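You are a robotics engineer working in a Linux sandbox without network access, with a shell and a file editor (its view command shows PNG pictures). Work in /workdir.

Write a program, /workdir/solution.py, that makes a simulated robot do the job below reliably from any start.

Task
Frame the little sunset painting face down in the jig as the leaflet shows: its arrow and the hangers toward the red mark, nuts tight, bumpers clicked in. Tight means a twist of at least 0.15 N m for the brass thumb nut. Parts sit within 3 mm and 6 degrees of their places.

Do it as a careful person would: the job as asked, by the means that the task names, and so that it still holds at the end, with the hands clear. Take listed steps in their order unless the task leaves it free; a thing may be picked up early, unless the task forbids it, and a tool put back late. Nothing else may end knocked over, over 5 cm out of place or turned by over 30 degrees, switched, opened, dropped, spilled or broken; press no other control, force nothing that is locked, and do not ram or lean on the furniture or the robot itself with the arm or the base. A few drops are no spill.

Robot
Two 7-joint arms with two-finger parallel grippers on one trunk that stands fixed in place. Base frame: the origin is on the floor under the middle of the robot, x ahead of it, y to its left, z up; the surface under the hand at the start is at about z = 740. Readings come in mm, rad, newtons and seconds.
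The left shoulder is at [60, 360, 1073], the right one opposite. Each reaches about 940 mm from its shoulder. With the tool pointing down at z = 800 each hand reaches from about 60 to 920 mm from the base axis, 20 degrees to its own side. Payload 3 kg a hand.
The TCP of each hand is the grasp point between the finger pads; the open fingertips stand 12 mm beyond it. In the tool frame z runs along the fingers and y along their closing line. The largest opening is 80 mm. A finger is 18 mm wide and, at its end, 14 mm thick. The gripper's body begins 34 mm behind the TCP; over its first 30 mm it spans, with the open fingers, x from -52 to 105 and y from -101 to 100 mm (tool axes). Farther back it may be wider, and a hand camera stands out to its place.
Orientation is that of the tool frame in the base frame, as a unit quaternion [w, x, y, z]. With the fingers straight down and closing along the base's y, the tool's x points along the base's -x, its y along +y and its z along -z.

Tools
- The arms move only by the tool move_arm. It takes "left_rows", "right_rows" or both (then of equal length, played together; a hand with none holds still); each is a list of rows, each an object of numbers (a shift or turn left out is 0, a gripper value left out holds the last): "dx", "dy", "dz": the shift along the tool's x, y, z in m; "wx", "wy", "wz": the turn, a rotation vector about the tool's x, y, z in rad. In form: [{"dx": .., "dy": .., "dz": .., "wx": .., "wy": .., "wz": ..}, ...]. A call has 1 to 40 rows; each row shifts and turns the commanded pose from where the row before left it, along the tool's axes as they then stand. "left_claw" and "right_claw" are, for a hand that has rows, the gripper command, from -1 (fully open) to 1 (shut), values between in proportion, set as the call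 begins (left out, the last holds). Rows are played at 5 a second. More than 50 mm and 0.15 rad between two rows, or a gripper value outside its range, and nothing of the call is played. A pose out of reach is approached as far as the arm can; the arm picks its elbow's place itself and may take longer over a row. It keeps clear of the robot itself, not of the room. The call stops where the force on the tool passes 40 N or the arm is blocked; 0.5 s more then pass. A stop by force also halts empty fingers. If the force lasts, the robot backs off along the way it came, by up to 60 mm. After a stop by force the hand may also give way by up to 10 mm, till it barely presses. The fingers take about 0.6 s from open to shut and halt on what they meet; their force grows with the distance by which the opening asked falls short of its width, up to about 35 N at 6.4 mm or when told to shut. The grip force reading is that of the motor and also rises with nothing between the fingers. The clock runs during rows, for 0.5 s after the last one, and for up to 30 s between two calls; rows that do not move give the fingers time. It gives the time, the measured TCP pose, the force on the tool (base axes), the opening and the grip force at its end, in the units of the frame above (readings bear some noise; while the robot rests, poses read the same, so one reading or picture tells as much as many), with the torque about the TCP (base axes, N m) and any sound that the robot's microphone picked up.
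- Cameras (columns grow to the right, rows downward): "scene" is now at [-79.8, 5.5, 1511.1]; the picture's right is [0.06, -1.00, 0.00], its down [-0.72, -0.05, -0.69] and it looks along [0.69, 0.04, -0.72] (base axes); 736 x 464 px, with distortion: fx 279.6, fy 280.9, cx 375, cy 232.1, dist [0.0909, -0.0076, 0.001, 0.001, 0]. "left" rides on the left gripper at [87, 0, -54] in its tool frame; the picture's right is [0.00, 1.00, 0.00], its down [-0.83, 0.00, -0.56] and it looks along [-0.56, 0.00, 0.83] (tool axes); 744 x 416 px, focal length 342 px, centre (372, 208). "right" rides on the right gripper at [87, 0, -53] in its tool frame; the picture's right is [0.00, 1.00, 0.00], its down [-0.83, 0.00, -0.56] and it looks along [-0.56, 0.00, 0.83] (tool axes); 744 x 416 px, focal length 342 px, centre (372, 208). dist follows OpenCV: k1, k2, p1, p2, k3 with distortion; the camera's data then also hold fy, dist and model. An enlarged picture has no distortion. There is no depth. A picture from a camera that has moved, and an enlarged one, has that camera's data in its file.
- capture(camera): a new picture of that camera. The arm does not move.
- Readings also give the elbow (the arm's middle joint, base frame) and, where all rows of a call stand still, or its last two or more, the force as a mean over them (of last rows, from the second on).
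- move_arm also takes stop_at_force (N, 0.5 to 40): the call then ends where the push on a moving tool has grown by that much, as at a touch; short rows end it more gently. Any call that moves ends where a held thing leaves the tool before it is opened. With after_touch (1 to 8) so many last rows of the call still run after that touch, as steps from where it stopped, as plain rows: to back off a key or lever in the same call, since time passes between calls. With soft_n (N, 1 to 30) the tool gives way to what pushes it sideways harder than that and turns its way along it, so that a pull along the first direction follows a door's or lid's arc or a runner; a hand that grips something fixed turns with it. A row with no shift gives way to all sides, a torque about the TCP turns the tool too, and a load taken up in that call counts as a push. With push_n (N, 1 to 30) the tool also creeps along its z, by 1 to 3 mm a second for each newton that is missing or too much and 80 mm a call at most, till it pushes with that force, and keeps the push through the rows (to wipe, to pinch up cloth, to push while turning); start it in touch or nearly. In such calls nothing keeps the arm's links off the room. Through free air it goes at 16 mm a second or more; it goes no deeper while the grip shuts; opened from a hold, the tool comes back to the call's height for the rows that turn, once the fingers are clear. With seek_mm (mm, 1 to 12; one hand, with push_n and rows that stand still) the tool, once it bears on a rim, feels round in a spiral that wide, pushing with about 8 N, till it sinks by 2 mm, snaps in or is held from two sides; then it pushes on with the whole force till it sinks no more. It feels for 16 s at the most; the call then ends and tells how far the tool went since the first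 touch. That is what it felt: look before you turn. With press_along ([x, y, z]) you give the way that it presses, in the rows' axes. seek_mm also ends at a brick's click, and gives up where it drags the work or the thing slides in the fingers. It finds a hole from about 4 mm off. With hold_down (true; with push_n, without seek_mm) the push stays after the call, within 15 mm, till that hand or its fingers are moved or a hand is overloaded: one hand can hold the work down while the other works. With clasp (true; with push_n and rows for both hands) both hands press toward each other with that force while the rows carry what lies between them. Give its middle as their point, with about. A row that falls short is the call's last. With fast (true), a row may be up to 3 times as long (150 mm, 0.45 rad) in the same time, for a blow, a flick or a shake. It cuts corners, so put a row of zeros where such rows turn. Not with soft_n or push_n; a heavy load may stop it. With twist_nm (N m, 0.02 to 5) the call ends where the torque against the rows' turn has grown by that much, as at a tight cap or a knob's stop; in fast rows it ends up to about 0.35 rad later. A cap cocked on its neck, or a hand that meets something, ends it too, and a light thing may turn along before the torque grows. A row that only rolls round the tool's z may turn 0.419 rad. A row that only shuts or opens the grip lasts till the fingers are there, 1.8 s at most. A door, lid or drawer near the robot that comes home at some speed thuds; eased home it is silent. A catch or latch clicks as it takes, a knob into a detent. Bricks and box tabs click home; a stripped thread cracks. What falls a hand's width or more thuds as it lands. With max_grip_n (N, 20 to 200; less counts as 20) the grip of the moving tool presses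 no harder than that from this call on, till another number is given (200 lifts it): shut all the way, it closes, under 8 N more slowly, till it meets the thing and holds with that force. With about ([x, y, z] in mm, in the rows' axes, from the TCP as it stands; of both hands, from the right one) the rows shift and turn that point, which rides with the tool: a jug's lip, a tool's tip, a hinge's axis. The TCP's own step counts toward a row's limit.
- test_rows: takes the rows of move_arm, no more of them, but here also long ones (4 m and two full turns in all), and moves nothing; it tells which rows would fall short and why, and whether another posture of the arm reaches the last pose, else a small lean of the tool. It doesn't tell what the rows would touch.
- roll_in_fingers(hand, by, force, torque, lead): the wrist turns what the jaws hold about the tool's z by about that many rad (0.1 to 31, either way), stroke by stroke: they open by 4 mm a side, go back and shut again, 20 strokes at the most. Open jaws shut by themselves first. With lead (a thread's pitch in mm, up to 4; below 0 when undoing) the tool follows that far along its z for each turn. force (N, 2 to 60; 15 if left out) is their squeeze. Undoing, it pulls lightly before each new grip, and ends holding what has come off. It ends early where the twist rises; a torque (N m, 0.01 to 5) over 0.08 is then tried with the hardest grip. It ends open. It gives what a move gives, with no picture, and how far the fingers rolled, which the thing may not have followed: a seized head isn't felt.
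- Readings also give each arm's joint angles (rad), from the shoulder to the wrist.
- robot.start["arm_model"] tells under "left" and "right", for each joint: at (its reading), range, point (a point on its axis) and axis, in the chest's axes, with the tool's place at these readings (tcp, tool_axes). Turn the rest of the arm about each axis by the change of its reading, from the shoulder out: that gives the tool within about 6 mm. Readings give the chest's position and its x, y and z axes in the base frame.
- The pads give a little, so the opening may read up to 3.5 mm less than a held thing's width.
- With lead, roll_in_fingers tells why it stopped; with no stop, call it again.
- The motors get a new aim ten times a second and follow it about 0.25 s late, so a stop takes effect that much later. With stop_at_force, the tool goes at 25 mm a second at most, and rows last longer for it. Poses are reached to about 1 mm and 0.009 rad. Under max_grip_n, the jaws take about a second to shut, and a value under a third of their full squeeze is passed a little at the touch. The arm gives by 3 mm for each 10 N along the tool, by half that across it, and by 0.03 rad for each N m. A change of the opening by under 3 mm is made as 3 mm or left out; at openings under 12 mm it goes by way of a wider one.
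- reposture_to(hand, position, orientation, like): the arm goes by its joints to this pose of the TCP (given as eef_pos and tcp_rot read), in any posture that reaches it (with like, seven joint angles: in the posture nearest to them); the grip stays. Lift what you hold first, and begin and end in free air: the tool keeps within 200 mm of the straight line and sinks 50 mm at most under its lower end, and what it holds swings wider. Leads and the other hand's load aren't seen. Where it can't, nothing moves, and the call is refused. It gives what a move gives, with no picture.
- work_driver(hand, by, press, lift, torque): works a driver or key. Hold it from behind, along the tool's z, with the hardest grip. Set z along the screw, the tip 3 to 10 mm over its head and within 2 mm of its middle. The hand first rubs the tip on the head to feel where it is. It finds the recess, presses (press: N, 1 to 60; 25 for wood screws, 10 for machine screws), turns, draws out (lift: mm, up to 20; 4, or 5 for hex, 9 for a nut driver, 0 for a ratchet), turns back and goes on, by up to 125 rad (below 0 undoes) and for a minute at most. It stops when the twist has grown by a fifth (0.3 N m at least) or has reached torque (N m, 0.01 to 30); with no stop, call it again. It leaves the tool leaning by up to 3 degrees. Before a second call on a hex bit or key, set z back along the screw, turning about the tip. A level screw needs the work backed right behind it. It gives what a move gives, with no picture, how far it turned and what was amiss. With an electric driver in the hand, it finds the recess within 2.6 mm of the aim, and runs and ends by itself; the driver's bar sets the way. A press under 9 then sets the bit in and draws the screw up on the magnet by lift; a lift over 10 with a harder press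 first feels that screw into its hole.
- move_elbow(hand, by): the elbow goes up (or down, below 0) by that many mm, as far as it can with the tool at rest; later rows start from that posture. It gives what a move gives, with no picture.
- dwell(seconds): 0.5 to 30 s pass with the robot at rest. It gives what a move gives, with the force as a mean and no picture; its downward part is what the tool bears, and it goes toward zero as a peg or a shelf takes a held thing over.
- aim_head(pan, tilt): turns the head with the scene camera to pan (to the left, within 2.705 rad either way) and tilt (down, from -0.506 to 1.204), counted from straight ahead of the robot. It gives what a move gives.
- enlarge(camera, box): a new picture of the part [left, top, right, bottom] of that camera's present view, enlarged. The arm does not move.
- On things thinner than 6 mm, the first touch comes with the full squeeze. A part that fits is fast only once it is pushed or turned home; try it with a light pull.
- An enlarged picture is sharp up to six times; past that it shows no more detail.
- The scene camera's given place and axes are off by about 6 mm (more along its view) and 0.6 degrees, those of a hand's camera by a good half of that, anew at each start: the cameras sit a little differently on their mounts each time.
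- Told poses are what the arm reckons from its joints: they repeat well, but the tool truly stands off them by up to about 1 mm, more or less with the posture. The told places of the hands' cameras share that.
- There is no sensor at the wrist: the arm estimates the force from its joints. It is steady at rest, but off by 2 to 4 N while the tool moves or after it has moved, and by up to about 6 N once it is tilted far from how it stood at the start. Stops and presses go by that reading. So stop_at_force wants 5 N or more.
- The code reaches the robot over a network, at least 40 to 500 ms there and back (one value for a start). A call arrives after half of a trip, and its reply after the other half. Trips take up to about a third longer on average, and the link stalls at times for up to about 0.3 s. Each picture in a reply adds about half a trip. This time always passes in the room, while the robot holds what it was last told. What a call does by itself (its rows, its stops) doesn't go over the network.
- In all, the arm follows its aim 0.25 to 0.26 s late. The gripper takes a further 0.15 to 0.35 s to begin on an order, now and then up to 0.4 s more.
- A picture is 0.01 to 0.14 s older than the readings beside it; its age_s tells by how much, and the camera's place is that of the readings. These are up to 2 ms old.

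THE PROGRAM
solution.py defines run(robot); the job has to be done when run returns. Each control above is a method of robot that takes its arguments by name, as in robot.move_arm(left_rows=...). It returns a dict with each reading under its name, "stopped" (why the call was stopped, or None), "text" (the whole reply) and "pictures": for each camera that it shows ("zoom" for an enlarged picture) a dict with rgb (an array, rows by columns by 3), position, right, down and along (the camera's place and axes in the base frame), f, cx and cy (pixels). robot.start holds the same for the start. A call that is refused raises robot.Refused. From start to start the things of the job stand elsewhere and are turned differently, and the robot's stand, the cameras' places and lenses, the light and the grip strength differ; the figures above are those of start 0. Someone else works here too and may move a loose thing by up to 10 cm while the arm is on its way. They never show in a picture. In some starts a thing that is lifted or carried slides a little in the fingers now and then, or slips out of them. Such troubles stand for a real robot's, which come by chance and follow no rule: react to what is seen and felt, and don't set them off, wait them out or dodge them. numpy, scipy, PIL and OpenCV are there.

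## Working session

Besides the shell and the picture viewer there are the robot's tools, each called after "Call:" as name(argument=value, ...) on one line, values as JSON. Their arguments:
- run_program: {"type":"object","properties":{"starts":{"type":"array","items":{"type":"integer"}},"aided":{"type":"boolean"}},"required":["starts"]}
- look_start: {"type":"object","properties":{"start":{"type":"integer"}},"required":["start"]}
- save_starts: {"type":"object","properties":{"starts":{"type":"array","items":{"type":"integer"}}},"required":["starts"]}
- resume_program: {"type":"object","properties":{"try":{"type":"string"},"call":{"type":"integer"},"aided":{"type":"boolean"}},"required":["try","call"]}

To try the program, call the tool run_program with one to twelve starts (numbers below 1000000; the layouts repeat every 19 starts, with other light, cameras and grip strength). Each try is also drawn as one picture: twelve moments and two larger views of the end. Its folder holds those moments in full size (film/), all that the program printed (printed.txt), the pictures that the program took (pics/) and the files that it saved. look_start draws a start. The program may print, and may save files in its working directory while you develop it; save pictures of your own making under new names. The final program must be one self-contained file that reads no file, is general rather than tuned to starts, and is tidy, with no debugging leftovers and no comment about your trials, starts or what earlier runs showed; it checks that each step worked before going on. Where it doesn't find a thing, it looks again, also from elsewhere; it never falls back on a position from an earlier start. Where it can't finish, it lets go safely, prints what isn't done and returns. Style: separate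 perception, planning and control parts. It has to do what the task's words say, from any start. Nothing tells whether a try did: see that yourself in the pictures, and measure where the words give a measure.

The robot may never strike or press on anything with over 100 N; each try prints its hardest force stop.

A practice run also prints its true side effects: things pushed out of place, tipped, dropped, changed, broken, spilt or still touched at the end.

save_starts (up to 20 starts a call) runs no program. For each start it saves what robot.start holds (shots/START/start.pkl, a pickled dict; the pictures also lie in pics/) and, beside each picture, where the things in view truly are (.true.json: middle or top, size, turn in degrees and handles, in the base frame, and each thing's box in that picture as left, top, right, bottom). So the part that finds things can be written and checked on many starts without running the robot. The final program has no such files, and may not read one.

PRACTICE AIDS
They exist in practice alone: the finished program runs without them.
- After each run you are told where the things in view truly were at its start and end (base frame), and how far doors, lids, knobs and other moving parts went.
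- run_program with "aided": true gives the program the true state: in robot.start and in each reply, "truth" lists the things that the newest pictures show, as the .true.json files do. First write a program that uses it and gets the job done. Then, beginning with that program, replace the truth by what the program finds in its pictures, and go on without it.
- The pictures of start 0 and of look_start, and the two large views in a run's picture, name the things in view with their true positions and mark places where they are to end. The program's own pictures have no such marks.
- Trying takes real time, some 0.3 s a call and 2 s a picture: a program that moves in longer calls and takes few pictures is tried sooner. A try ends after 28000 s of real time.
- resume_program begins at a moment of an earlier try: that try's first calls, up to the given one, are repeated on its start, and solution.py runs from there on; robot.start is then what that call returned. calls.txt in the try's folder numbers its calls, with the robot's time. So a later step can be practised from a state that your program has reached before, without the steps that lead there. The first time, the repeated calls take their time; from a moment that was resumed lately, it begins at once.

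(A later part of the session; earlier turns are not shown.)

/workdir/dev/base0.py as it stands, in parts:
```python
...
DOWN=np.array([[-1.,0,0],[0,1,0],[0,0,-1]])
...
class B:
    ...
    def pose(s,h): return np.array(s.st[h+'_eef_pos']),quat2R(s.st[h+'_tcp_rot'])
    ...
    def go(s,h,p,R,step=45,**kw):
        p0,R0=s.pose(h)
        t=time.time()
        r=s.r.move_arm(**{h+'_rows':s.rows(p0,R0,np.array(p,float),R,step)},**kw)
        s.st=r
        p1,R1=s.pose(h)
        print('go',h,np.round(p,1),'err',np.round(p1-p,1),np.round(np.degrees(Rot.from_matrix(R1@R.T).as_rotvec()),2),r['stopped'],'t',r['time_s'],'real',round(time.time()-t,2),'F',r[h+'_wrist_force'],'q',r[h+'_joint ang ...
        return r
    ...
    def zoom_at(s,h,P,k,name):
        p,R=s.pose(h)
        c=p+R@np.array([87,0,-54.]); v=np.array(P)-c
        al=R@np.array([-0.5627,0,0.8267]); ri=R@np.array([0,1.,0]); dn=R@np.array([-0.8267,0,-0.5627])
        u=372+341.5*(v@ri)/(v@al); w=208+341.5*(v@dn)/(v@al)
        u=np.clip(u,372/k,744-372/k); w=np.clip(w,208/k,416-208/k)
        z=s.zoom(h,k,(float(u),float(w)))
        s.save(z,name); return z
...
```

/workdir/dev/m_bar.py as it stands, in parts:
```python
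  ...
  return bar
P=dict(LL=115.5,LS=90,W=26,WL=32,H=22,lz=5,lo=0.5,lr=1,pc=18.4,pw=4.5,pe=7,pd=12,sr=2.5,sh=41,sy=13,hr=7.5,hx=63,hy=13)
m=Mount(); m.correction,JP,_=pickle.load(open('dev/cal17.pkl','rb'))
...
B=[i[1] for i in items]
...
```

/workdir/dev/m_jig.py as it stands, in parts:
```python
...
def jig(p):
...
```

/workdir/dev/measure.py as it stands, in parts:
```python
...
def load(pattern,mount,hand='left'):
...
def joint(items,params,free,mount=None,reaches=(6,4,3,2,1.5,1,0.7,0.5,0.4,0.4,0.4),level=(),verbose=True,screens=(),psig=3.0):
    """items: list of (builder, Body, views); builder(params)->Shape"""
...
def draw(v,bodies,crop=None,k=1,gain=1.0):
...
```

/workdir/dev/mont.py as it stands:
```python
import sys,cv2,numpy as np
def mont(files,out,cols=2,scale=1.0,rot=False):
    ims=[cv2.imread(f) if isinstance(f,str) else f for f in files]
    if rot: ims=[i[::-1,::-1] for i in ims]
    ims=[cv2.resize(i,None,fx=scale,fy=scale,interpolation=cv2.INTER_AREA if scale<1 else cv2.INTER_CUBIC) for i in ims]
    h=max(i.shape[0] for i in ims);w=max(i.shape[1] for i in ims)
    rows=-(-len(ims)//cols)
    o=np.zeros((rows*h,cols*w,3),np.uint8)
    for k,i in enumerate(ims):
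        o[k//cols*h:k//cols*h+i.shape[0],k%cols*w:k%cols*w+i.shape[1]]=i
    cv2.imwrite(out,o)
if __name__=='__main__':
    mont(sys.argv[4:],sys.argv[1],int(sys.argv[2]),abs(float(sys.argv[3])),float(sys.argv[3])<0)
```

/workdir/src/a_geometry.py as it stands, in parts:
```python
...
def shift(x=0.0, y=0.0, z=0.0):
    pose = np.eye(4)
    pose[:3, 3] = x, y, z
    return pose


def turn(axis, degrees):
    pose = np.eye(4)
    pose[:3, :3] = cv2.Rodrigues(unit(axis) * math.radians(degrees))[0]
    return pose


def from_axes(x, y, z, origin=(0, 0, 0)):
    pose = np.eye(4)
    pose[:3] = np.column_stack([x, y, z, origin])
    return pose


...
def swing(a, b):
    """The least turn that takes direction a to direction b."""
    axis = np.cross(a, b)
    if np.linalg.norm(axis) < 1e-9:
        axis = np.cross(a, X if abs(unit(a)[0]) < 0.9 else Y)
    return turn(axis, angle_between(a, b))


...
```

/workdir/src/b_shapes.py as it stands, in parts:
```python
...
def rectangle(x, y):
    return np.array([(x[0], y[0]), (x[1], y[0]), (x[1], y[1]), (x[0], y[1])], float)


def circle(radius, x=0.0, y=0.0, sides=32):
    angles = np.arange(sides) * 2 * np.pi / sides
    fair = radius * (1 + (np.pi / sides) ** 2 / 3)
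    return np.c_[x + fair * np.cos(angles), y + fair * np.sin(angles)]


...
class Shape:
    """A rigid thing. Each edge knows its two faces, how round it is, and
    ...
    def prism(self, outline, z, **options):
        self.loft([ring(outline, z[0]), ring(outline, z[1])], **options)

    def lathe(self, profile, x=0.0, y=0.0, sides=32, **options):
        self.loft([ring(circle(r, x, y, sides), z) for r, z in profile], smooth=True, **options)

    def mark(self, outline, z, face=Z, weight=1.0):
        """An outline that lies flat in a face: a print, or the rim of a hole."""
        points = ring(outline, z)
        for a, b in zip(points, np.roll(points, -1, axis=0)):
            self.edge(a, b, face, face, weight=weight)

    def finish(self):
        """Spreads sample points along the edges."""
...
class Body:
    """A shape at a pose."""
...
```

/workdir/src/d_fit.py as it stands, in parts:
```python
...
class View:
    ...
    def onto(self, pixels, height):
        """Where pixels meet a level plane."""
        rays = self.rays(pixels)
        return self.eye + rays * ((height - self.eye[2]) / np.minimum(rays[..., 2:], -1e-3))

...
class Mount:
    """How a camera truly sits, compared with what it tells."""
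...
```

View /workdir/pics/m.png

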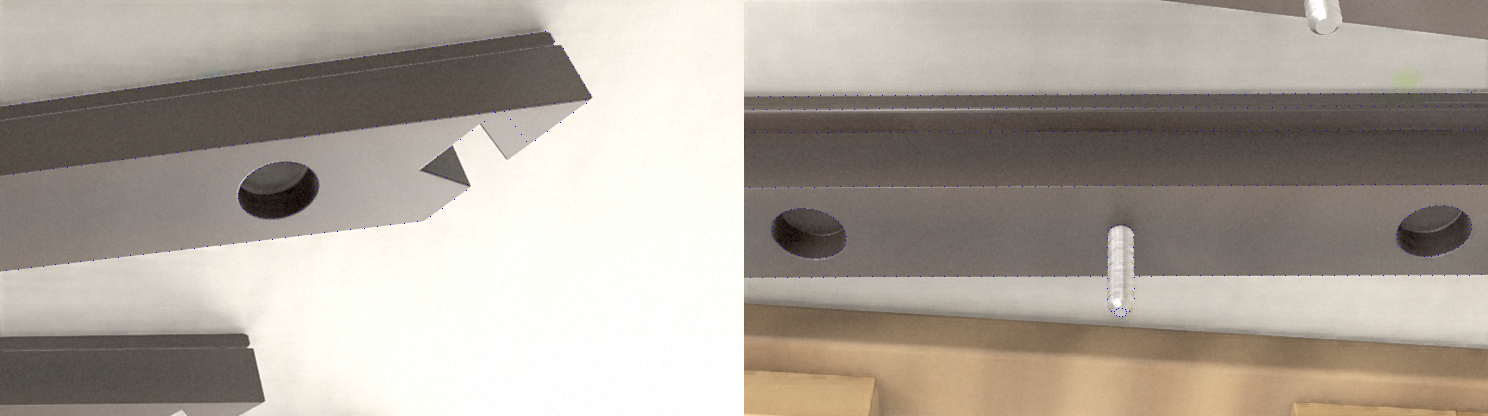

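View /workdir/pics/m2.png

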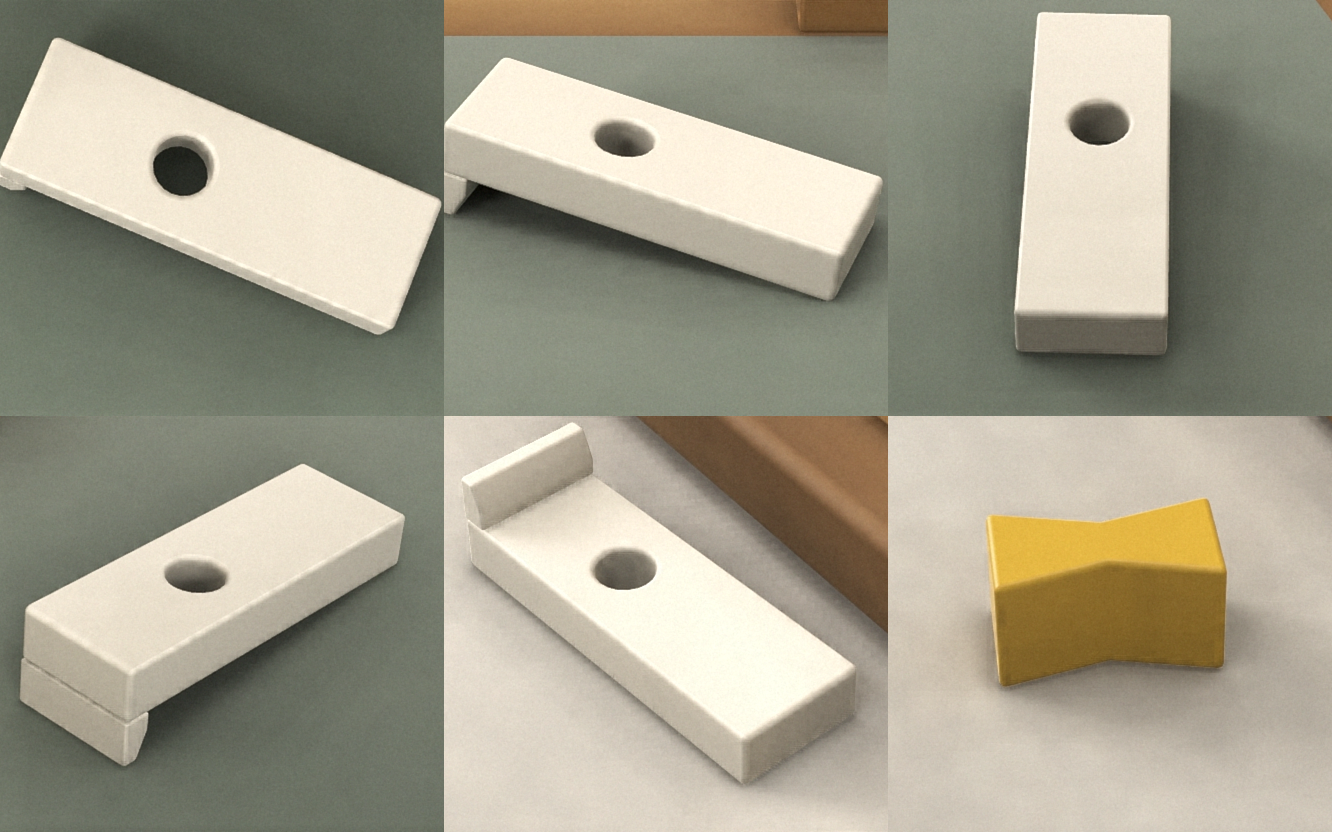

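```bash
cd /workdir; sed -i 's/pc=18.4,pw=4.5,pe=7,pd=12/pc=20.8,pw=4.3,pe=7,pd=11.2/; s/H=22,lz=5,lo=0.5/H=20.3,lz=4.4,lo=0/' dev/m_bar.py; python3 dev/m_bar.py | sed -n '6,7p;11,12p'
cat > dev/m_small.py <<'E'
exec(open('/workdir/dev/measure.py').read())
def clip(p):
    s=Shape(1); w=p['w']
    s.prism(rectangle((-p['a'],p['b']),(-w,w)),(0,p['t']),rounding=p['r'])
    s.prism([(-p['a'],0),(-p['a'],-p['h']),(-p['a']+p['c'],-p['h']),(-p['a']+p['d'],-p['e']),(-p['a']+p['d'],0)],(-w,w),pose=from_axes(X,Z,-Y),rounding=0.3)
    s.mark(circle(p['hr'],sides=16),p['t']); s.mark(circle(p['hr'],sides=16),0,-Z)
    return s.finish()
def peg(p):
    s=Shape(1); l,e,w=p['l'],p['e'],p['w']
    s.prism([(0,-w),(l,-e),(l,e),(0,w),(-l,e),(-l,-e)],(-p['h'],p['h']),rounding=p['r'],pieces=((0,1,2,3),(3,4,5,0)))
    return s.finish()
m=Mount(); m.correction,JP,_=pickle.load(open('dev/cal17.pkl','rb'))
P=dict(a=17,b=25,w=7,t=6,r=0.4,h=5,c=1.5,d=3,e=2,hr=3.2)
vs=load('runs/008_start17/clip_*.pkl',m)[:4]; vu=load('runs/008_start17/clipU*.pkl',m)[3:4]
best=None
C=Body(clip(P),shift(629,150,755.5)@turn(Z,159+90)@turn(Y,7)@shift(-4,0,0)); U=Body(clip(P),shift(438,96,747)@turn(Z,6-90)@turn(X,180)@shift(-4,0,0))
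joint([(clip,C,vs),(clip,U,vu)],P,[],None,reaches=(4,3,3,2,2,1,1),level=(1,))
it=[(clip,Body(C.shape,C.pose.copy()),[v]) for v in vs]+[(clip,U,vu)]
joint(it,P,[k for k in P if k!='w'],None,reaches=(1,1,.7,.5,.3,.3,.3))
Q=dict(l=11,e=6,w=3.5,h=6.5,r=0.4); vp=load('runs/008_start17/peg*.pkl',m)[3:4]
G=Body(peg(Q),shift(416,231,747.3)@turn(Z,-20))
joint([(peg,G,vp)],Q,[],None,reaches=(3,2,2,1,1),level=(0,))
joint([(peg,G,vp)],Q,['e','w','h'],None,reaches=(1,.7,.5,.3,.3),level=(0,))
mont([draw(i[2][0],[i[1]])[:,150:594] for i in (it[1],it[4],(0,G,vp))],'pics/m.png',3,1)
E
python3 dev/m_small.py
cat > dev/collect2.py <<'E'
def run(robot):
    b=B(robot)
    h='right'
    n=[0]
    def look(P,d,yaw,pitch):
        b.look(h,P,d,yaw,pitch); b.st=robot.move_arm(right_rows=[{'dx':0}]*2)
    def z(P,k,name):
        b.zoom_at(h,P,k,f'{name}_{n[0]:03d}'); n[0]+=1
    b.go('left',[450,500,1050],DOWN)
    J=np.array([490,-50,752.])
    for yaw,pitch,d in ((0,10,300),(0,45,260),(50,35,260),(90,35,260),(25,20,220),(-50,35,260),(-20,60,260)):
        look(J,d,yaw,pitch)
        z(J,1,'jig'); z(J,1.6,'jig')
    for yaw,pitch,d in ((0,15,330),(0,62,260),(60,62,260),(90,60,260),(0,40,300),(-60,62,260)):
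        look([579,-342,780],d,yaw,pitch)
        z([579,-342,780],1.5,'paint')
    for yaw,pitch,d in ((0,15,330),(0,40,300),(50,40,300),(-40,40,300)):
        look([420,-330,750],d,yaw,pitch)
        z([420,-330,750],1,'board')
    for P,name in (([337,-487,750],'nutE'),([347,-176,749],'nutT'),([351,-312,753],'nut'),([488,-294,746],'pegS')):
        for yaw,pitch in ((0,12),(-70,50),(0,40),(70,50),(0,20)):
            look(P,200,yaw,pitch)
            z(P,6,name)
E
cat dev/base0.py dev/collect2.py | sed "s/^        print('go'/        if np.abs(p1-p).max()>3 or r['stopped']: print('go'/; /print('zoom real/d" > solution.py
```

```text
rms mm 0.142 found 0.97 18872
{'LL': (115.5, 0.02), 'LS': (90.03, 0.02), 'W': (25.76, 0.01), 'WL': (31.95, 0.02), 'H': (20.47, 0.02), 'lz': (4.44, 0.02), 'lo': (-0.11, 0.01), 'pc': (21.52, 0.02), 'pw': (3.89, 0.03), 'pe': (6.63, 0.03), 'pd': (11.2, 0.02), 'sr': (2.48, 0.01), 'sh': (40.98, 0.07), 'sy': (12.86, 0.02), 'hr': (7.29, 0.02), 'hx': (62.02, 0.02), 'hy': (12.89, 0.02)}
rms mm 0.107 found 0.95 18867
{'LS': (90.02, 0.04), 'W': (25.79, 0.01), 'WL': (31.9, 0.02), 'H': (20.2, 0.03), 'lz': (4.15, 0.03), 'lo': (-0.08, 0.02), 'lr': (0.5, 0.05), 'pc': (21.5, 0.02), 'pw': (3.86, 0.03), 'pe': (6.56, 0.03), 'pd': (11.15, 0.02), 'sr': (2.51, 0.01), 'sh': (40.73, 0.08), 'sy': (12.74, 0.03), 'hr': (7.27, 0.02), 'hx': (62.03, 0.02), 'hy': (12.89, 0.02)}
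rms mm 0.2 found 0.99 1146
{}
pose [630.07 153.98 755.54] [-111.27    7.11    1.59]
pose [437.88 101.61 746.52] [ -84.36   -0.   -180.  ]
rms mm 0.049 found 0.97 1103
{'a': (16.0, 0.07), 'b': (24.16, 0.08), 't': (5.37, 0.05), 'r': (0.1, 0.07), 'h': (5.11, 0.07), 'c': (1.7, 0.07), 'd': (2.98, 0.09), 'e': (0.23, 0.09), 'hr': (2.9, 0.03)}
pose [628.68 153.95 764.53] [-110.7    10.56    9.43]
pose [625.22 154.22 758.96] [-111.25    7.23   -0.43]
pose [629.68 153.34 756.88] [-1.1142e+02  8.7200e+00 -4.0000e-02]
pose [628.85 157.38 758.87] [-112.09    6.41   -0.7 ]
pose [436.3   99.39 748.95] [-82.96   1.78 179.02]
rms mm 0.166 found 0.92 154
{}
pose [418.08 234.63 745.1 ] [-21.86  -0.    -0.  ]
rms mm 0.074 found 0.92 154
{'e': (5.97, 0.08), 'w': (3.09, 0.08), 'h': (6.44, 0.04)}
pose [417.69 233.85 745.82] [-21.25  -0.    -0.  ]
```

View /workdir/pics/m.png

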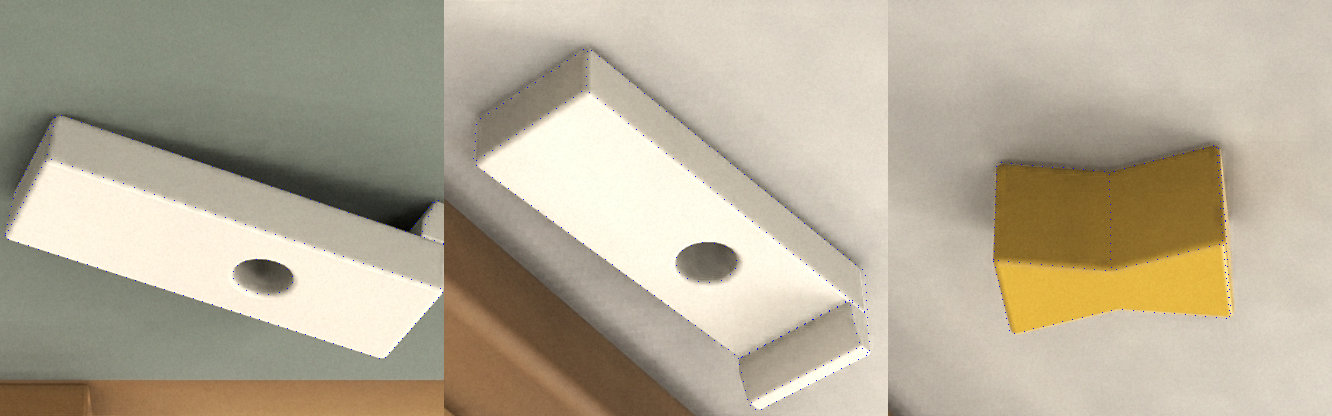

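Call:
run_program(starts=[4])

```text
start 4: the program ran to its end; ended at 131 s after 119 calls; force stops 0; side effects: none; picture: runs/009_start4/film.png
truly, at the start (base frame, mm): hanger frame bar middle [509.0, 302.0, 760.0], turned 6.0 degrees; drilled frame bar middle [556.0, 151.0, 760.0], turned -5.0 degrees; short frame bar middle [534.0, 216.0, 760.0], turned 176.0 degrees; short frame bar middle [396.0, 405.0, 760.0], turned 167.0 degrees; yellow bow-tie peg middle [633.0, -175.0, 746.0], turned -160.0 degrees; white canvas clip middle [612.0, -496.0, 743.0], turned 107.0 degrees; yellow bow-tie peg middle [499.0, -519.0, 746.0], turned -54.0 degrees; white canvas clip middle [427.0, -524.0, 743.0], turned 41.0 degrees; yellow bow-tie peg middle [488.0, -294.0, 746.0], turned 109.0 degrees; white canvas clip middle [342.0, 3.0, 750.0], turned -48.0 degrees; yellow bow-tie peg middle [603.0, -221.0, 746.0], turned -105.0 degrees; white canvas clip middle [409.0, -324.0, 751.0], turned -149.0 degrees; little sunset painting middle [579.0, -342.0, 780.0], turned -89.0 degrees; brass thumb nut middle [337.0, -487.0, 750.0], turned -9.0 degrees; brass thumb nut middle [351.0, -312.0, 753.0], turned 40.0 degrees; brass thumb nut middle [347.0, -176.0, 749.0], turned 56.0 degrees
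truly, at the end (base frame, mm): hanger frame bar middle [509.0, 302.0, 760.0], turned 6.0 degrees; drilled frame bar middle [556.0, 151.0, 760.0], turned -5.0 degrees; short frame bar middle [534.0, 216.0, 760.0], turned 176.0 degrees; short frame bar middle [396.0, 405.0, 760.0], turned 167.0 degrees; yellow bow-tie peg middle [633.0, -175.0, 746.0], turned -160.0 degrees; white canvas clip middle [612.0, -496.0, 743.0], turned 107.0 degrees; yellow bow-tie peg middle [499.0, -519.0, 746.0], turned -54.0 degrees; white canvas clip middle [427.0, -524.0, 743.0], turned 41.0 degrees; yellow bow-tie peg middle [488.0, -294.0, 746.0], turned 109.0 degrees; yellow bow-tie peg middle [603.0, -221.0, 746.0], turned -105.0 degrees; white canvas clip middle [409.0, -324.0, 751.0], turned -149.0 degrees; little sunset painting middle [579.0, -342.0, 780.0], turned -89.0 degrees; brass thumb nut middle [337.0, -487.0, 750.0], turned -9.0 degrees; brass thumb nut middle [351.0, -312.0, 753.0], turned 40.0 degrees; cork bumper middle [338.0, -351.0, 755.0], turned 93.0 degrees; painting rest middle [579.0, -342.0, 756.0], turned -89.0 degrees
go right [ 318.4 -330.   934.4] err [ 6.3 -0.4  3.8] [-0.22  2.1  -0.13] None t 57.3 real 0.71 F [1.0, -2.3, 0.8] q [2.342, 1.449, -1.941, 3.033, 1.232, 1.435, -0.7]
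go right [ 318.1 -435.1  850. ] err [ 6.2 -5.7 -0.1] [2.5  3.52 6.49] None t 71.8 real 1.08 F [1.7, -1.7, -0.5] q [1.96, 1.194, -1.475, 3.032, 1.566, 0.974, 0.065]
go right [ 300.  -487.   858.1] err [24.6 42.8 -7.9] [ -5.19  -4.26 -58.96] None t 73.8 real 0.41 F [1.0, 1.3, -1.3] q [1.934, 1.077, -1.504, 3.033, 1.541, 0.862, -0.035]
go right [ 318.1 -538.9  850. ] err [ 7.5 91.3 -0.3] [  -3.27    4.58 -124.43] None t 75.9 real 0.39 F [-1.0, 0.3, -2.0] q [1.911, 1.07, -1.504, 3.033, 1.571, 0.855, -0.155]
go right [ 314.  -312.   861.1] err [10.4 26.4 -4.9] [ -3.3   -4.09 -34.91] None t 107.0 real 0.9 F [2.3, 0.3, -1.0] q [2.539, 1.347, -1.487, 3.032, 1.569, 1.157, 0.14]
go right [ 332.1 -363.9  853. ] err [-6.4 77.1  3.5] [  -3.84    4.97 -103.21] None t 109.0 real 0.36 F [1.3, -0.7, -0.1] q [2.531, 1.323, -1.492, 3.032, 1.567, 1.131, 0.096]
```

```bash
cd /workdir
cd runs/009_start4; ls *.png | tr '\n' ' '; python3 - <<'E'
import sys,glob;sys.path.insert(0,'/workdir/dev')
from mont import *
mont([cv2.imread(glob.glob(f'*_{i:03d}.png')[0])[:,190:554] for i in (24,25,26,29,30,31,32,40)],'/workdir/pics/m.png',4,1,True)
mont([glob.glob(f'*_{i:03d}.png')[0] for i in (14,16,17,21)],'/workdir/pics/m2.png',2,1,True)
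E
```

```text
board_020.png board_021.png board_022.png board_023.png film.png jig_000.png jig_001.png jig_002.png jig_003.png jig_004.png jig_005.png jig_006.png jig_007.png jig_008.png jig_009.png jig_010.png jig_011.png jig_012.png jig_013.png nutE_024.png nutE_025.png nutE_026.png nutE_027.png nutE_028.png nutT_029.png nutT_030.png nutT_031.png nutT_032.png nutT_033.png nut_034.png nut_035.png nut_036.png nut_037.png nut_038.png paint_014.png paint_015.png paint_016.png paint_017.png paint_018.png paint_019.png pegS_039.png pegS_040.png pegS_041.png pegS_042.png pegS_043.png 
```

View /workdir/pics/m.png

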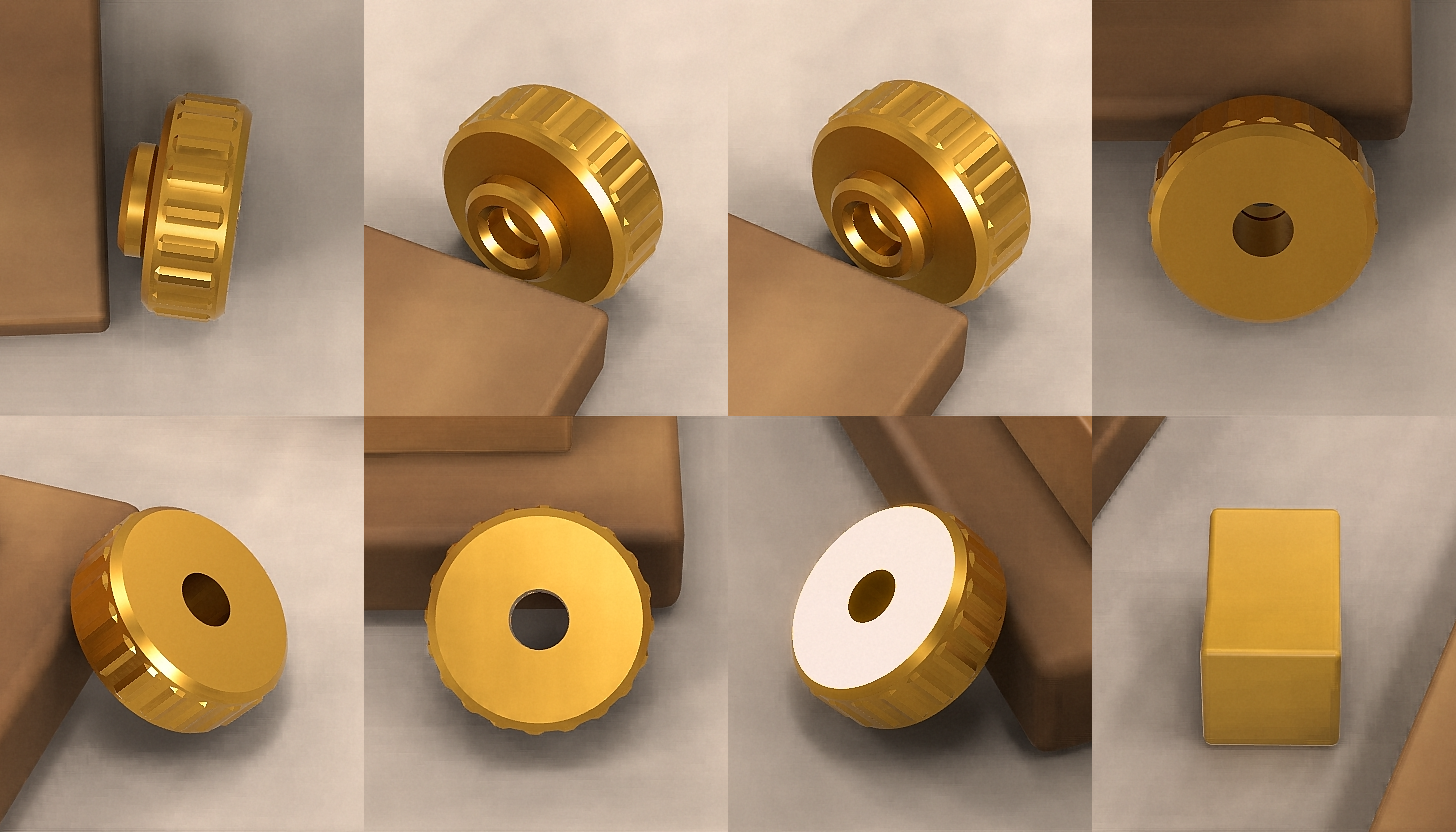

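View /workdir/pics/m2.png

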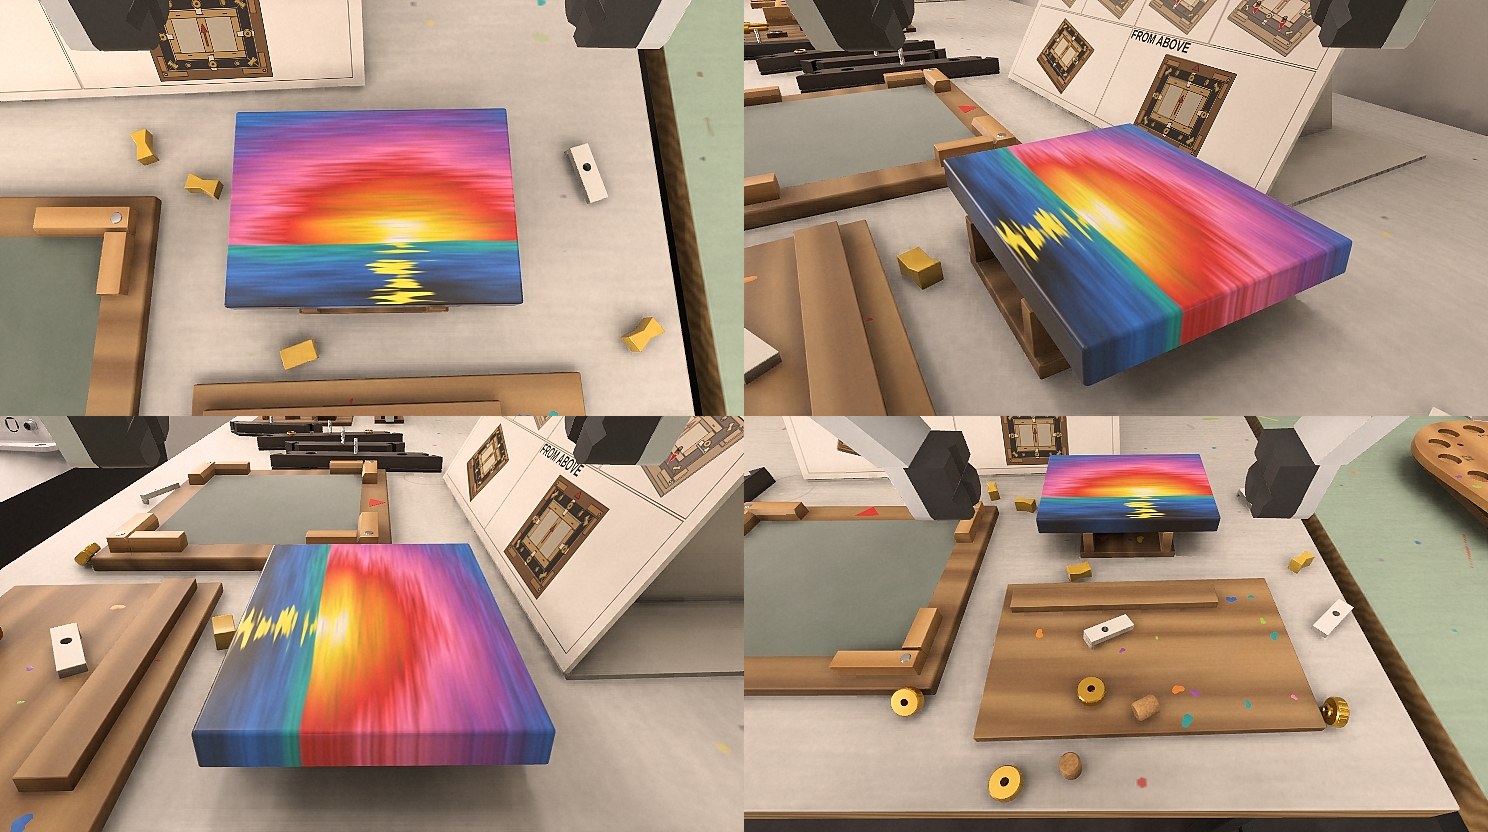

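```bash
cd /workdir; cat > dev/m_nut.py <<'E'
exec(open('/workdir/dev/m_jig.py').read().split("if __name__")[0])
_,_,PJ=pickle.load(open('dev/cal17.pkl','rb'))
m=Mount(); vs=load('runs/009_start4/jig*.pkl',m,'right')
J=Body(jig(dict(PJ,blocks=0)),shift(478,-50,752))
# seed from the felt's colour
v=vs[0]; r,g,b=v.image.transpose(2,0,1); mask=((g>r*0.97)&(g>b*1.05)&(g<190)&(g>70)).astype(np.uint8)
n,lab,st,c=cv2.connectedComponentsWithStats(cv2.morphologyEx(mask,cv2.MORPH_OPEN,np.ones((7,7)))); k=lab[208,372]
pts=v.onto(np.argwhere(lab==k)[:,::-1],752)[:,:2].astype(np.float32); print(cv2.minAreaRect(pts))
(cx,cy),_,a=cv2.minAreaRect(pts); a=(a+45)%90-45
J.pose=shift(cx,cy,752)@turn(Z,a)
joint([(jig,J,vs)],dict(PJ,blocks=0),[],m,reaches=(10,8,6,5,4,3,2,1.5),level=(0,),verbose=False)
joint([(jig,J,vs)],PJ,[],m,reaches=(2,1.5,1,.7,.5),level=(0,))
pickle.dump((m.correction,J.pose),open('dev/cal4.pkl','wb'))
def nut(p):
    s=Shape(1)
    s.lathe([(p['R']-p['c'],p['z0']),(p['R'],p['z0']+p['c']),(p['R'],11-p['c']),(p['R']-p['c'],11)],rims=(1,.3,.3,1))
    s.lathe([(p['b']-.6,0),(p['b'],.6),(p['b'],p['z0'])],sides=24,rims=(1,.3,.5))
    s.mark(circle(p['h'],sides=16),11); s.mark(circle(p['h2'],sides=16),0,-Z)
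    return s.finish()
P=dict(R=11,c=0.8,z0=3,b=5.5,h=2.9,h2=3.2)
g=lambda n:load(f'runs/009_start4/{n}_*.pkl',m,'right')
A=Body(nut(P),shift(351,-312,748.5)); E=Body(nut(P),shift(337,-487,751)@swing(Z,[0.1,-1,0])@shift(0,0,-5.5)); T=Body(nut(P),shift(347,-176,749.5)@swing(Z,[-.63,0,.77])@shift(0,0,-5.5))
it=[(nut,A,g('nut')),(nut,E,g('nutE')),(nut,T,g('nutT'))]
joint(it,P,[],None,reaches=(3,3,2,2,1,1,.7),verbose=False)
joint(it,P,list(P),None,reaches=(.7,.5,.4,.3))
def paint(p):
    s=Shape(4); s.prism(rectangle((-p['a'],p['a']),(-p['b'],p['b'])),(-p['h'],0),rounding=p['r']); return s.finish()
def rest(p):
    s=Shape(3); s.prism(rectangle((-p['ra'],p['ra']),(-p['rb'],p['rb'])),(0,p['rh']),rounding=.5)
    for k in (-1,1): s.prism(rectangle((-p['qa'],p['qa']),(k*p['q0'],k*p['q1'])),(p['rh'],32),rounding=.5,rims=(.5,0))
    return s.finish()
Q=dict(a=63.5,b=89,h=16,r=1); Pn=Body(paint(Q),shift(579,-342,788.5)@turn(Z,1))
joint([(paint,Pn,g('paint'))],Q,list(Q),None,reaches=(3,2,1,1,.7,.5))
Rr=dict(ra=62,rb=48,rh=6,qa=58,q0=36,q1=43); Rs=Body(rest(Rr),shift(579,-342,740.5)@turn(Z,1))
joint([(rest,Rs,g('paint')+g('board'))],Rr,[k for k in Rr if k!='ra'],None,reaches=(4,3,3,2,1,1,.7,.5),screens=[Pn],level=(0,))
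def board(p):
    s=Shape(4); s.prism(rectangle((-p['a'],p['a']),(-p['b'],p['b'])),(0,8),rounding=1,rims=(.3,1))
    s.prism(rectangle((p['x0'],p['x1']),(p['y0'],p['y1'])),(8,p['h']),rounding=.5); return s.finish()
vb=g('board'); 
for px in ((488,87),(143,102),(222,252),(480,246),(476,222),(270,224),(275,233),(474,232)): print(vb[1].onto(np.array(px),748).round(1),end=' ')
Bd=dict(a=72,b=122,x0=44,x1=60,y0=-72,y1=112,h=16); Bo=Body(board(Bd),shift(401,-355,740.5)@turn(Z,1))
joint([(board,Bo,vb+g('paint'))],Bd,list(Bd),None,reaches=(10,8,6,4,3,3,2,1,1,.7,.5),screens=[Pn],level=(0,),psig=10)
mont([draw(it[1][2][1],[E]),draw(it[2][2][1],[T]),draw(vb[1],[Pn,Rs,Bo]),draw(g('paint')[1],[Pn,Rs,Bo])],'pics/m.png',2,1)
E
python3 dev/m_nut.py; python3 dev/mont.py pics/m2.png 2 1 runs/008_start17/fing_{124,130,136,135}.png
```

```text
((476.3194885253906, -45.255393981933594), (231.9328155517578, 179.82286071777344), 89.82902526855469)
rms mm 0.247 found 0.97 10785
{}
pose [475.89 -45.02 752.08] [-0.04 -0.    0.  ]
mount [-1.15  1.15  2.33] [0.387 0.262 0.128]
rms mm 0.115 found 0.76 3020
{'R': (10.75, 0.01), 'c': (0.6, 0.02), 'z0': (3.18, 0.03), 'b': (5.35, 0.03), 'h': (2.86, 0.03), 'h2': (3.46, 0.05)}
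pose [ 352.59 -313.21  746.82] [-6.12 -2.43 -2.09]
pose [ 338.34 -481.92  749.95] [-9.96  3.22 88.62]
pose [ 351.1  -175.86  744.42] [ -6.46 -36.03   2.68]
rms mm 0.21 found 0.93 1284
{'a': (63.39, 0.1), 'b': (88.88, 0.09), 'h': (15.92, 0.21), 'r': (0.55, 0.35)}
pose [ 579.53 -342.14  787.51] [ 0.57 -0.09 -0.04]
rms mm 0.343 found 0.86 1043
{'rb': (49.87, 0.07), 'rh': (8.65, 0.09), 'qa': (55.33, 0.2), 'q0': (36.33, 0.1), 'q1': (46.71, 0.11)}
pose [ 576.75 -342.16  740.34] [0.55 0.   0.  ]
[ 315.5 -250.   748. ] [ 325.2 -491.7  748. ] [ 474.1 -476.1  748. ] [ 467.6 -226.2  748. ] [ 437.4 -235.7  748. ] [ 438.6 -422.9  748. ] [ 449.6 -420.3  748. ] [ 449.5 -235.3  748. ] rms mm 0.285 found 0.92 2533
{'a': (74.98, 0.02), 'b': (125.21, 0.05), 'x0': (37.95, 0.04), 'x1': (59.75, 0.04), 'y0': (-70.29, 0.11), 'y1': (115.13, 0.16), 'h': (16.04, 0.07)}
pose [ 398.03 -353.14  739.89] [ 1.58 -0.    0.  ]
```

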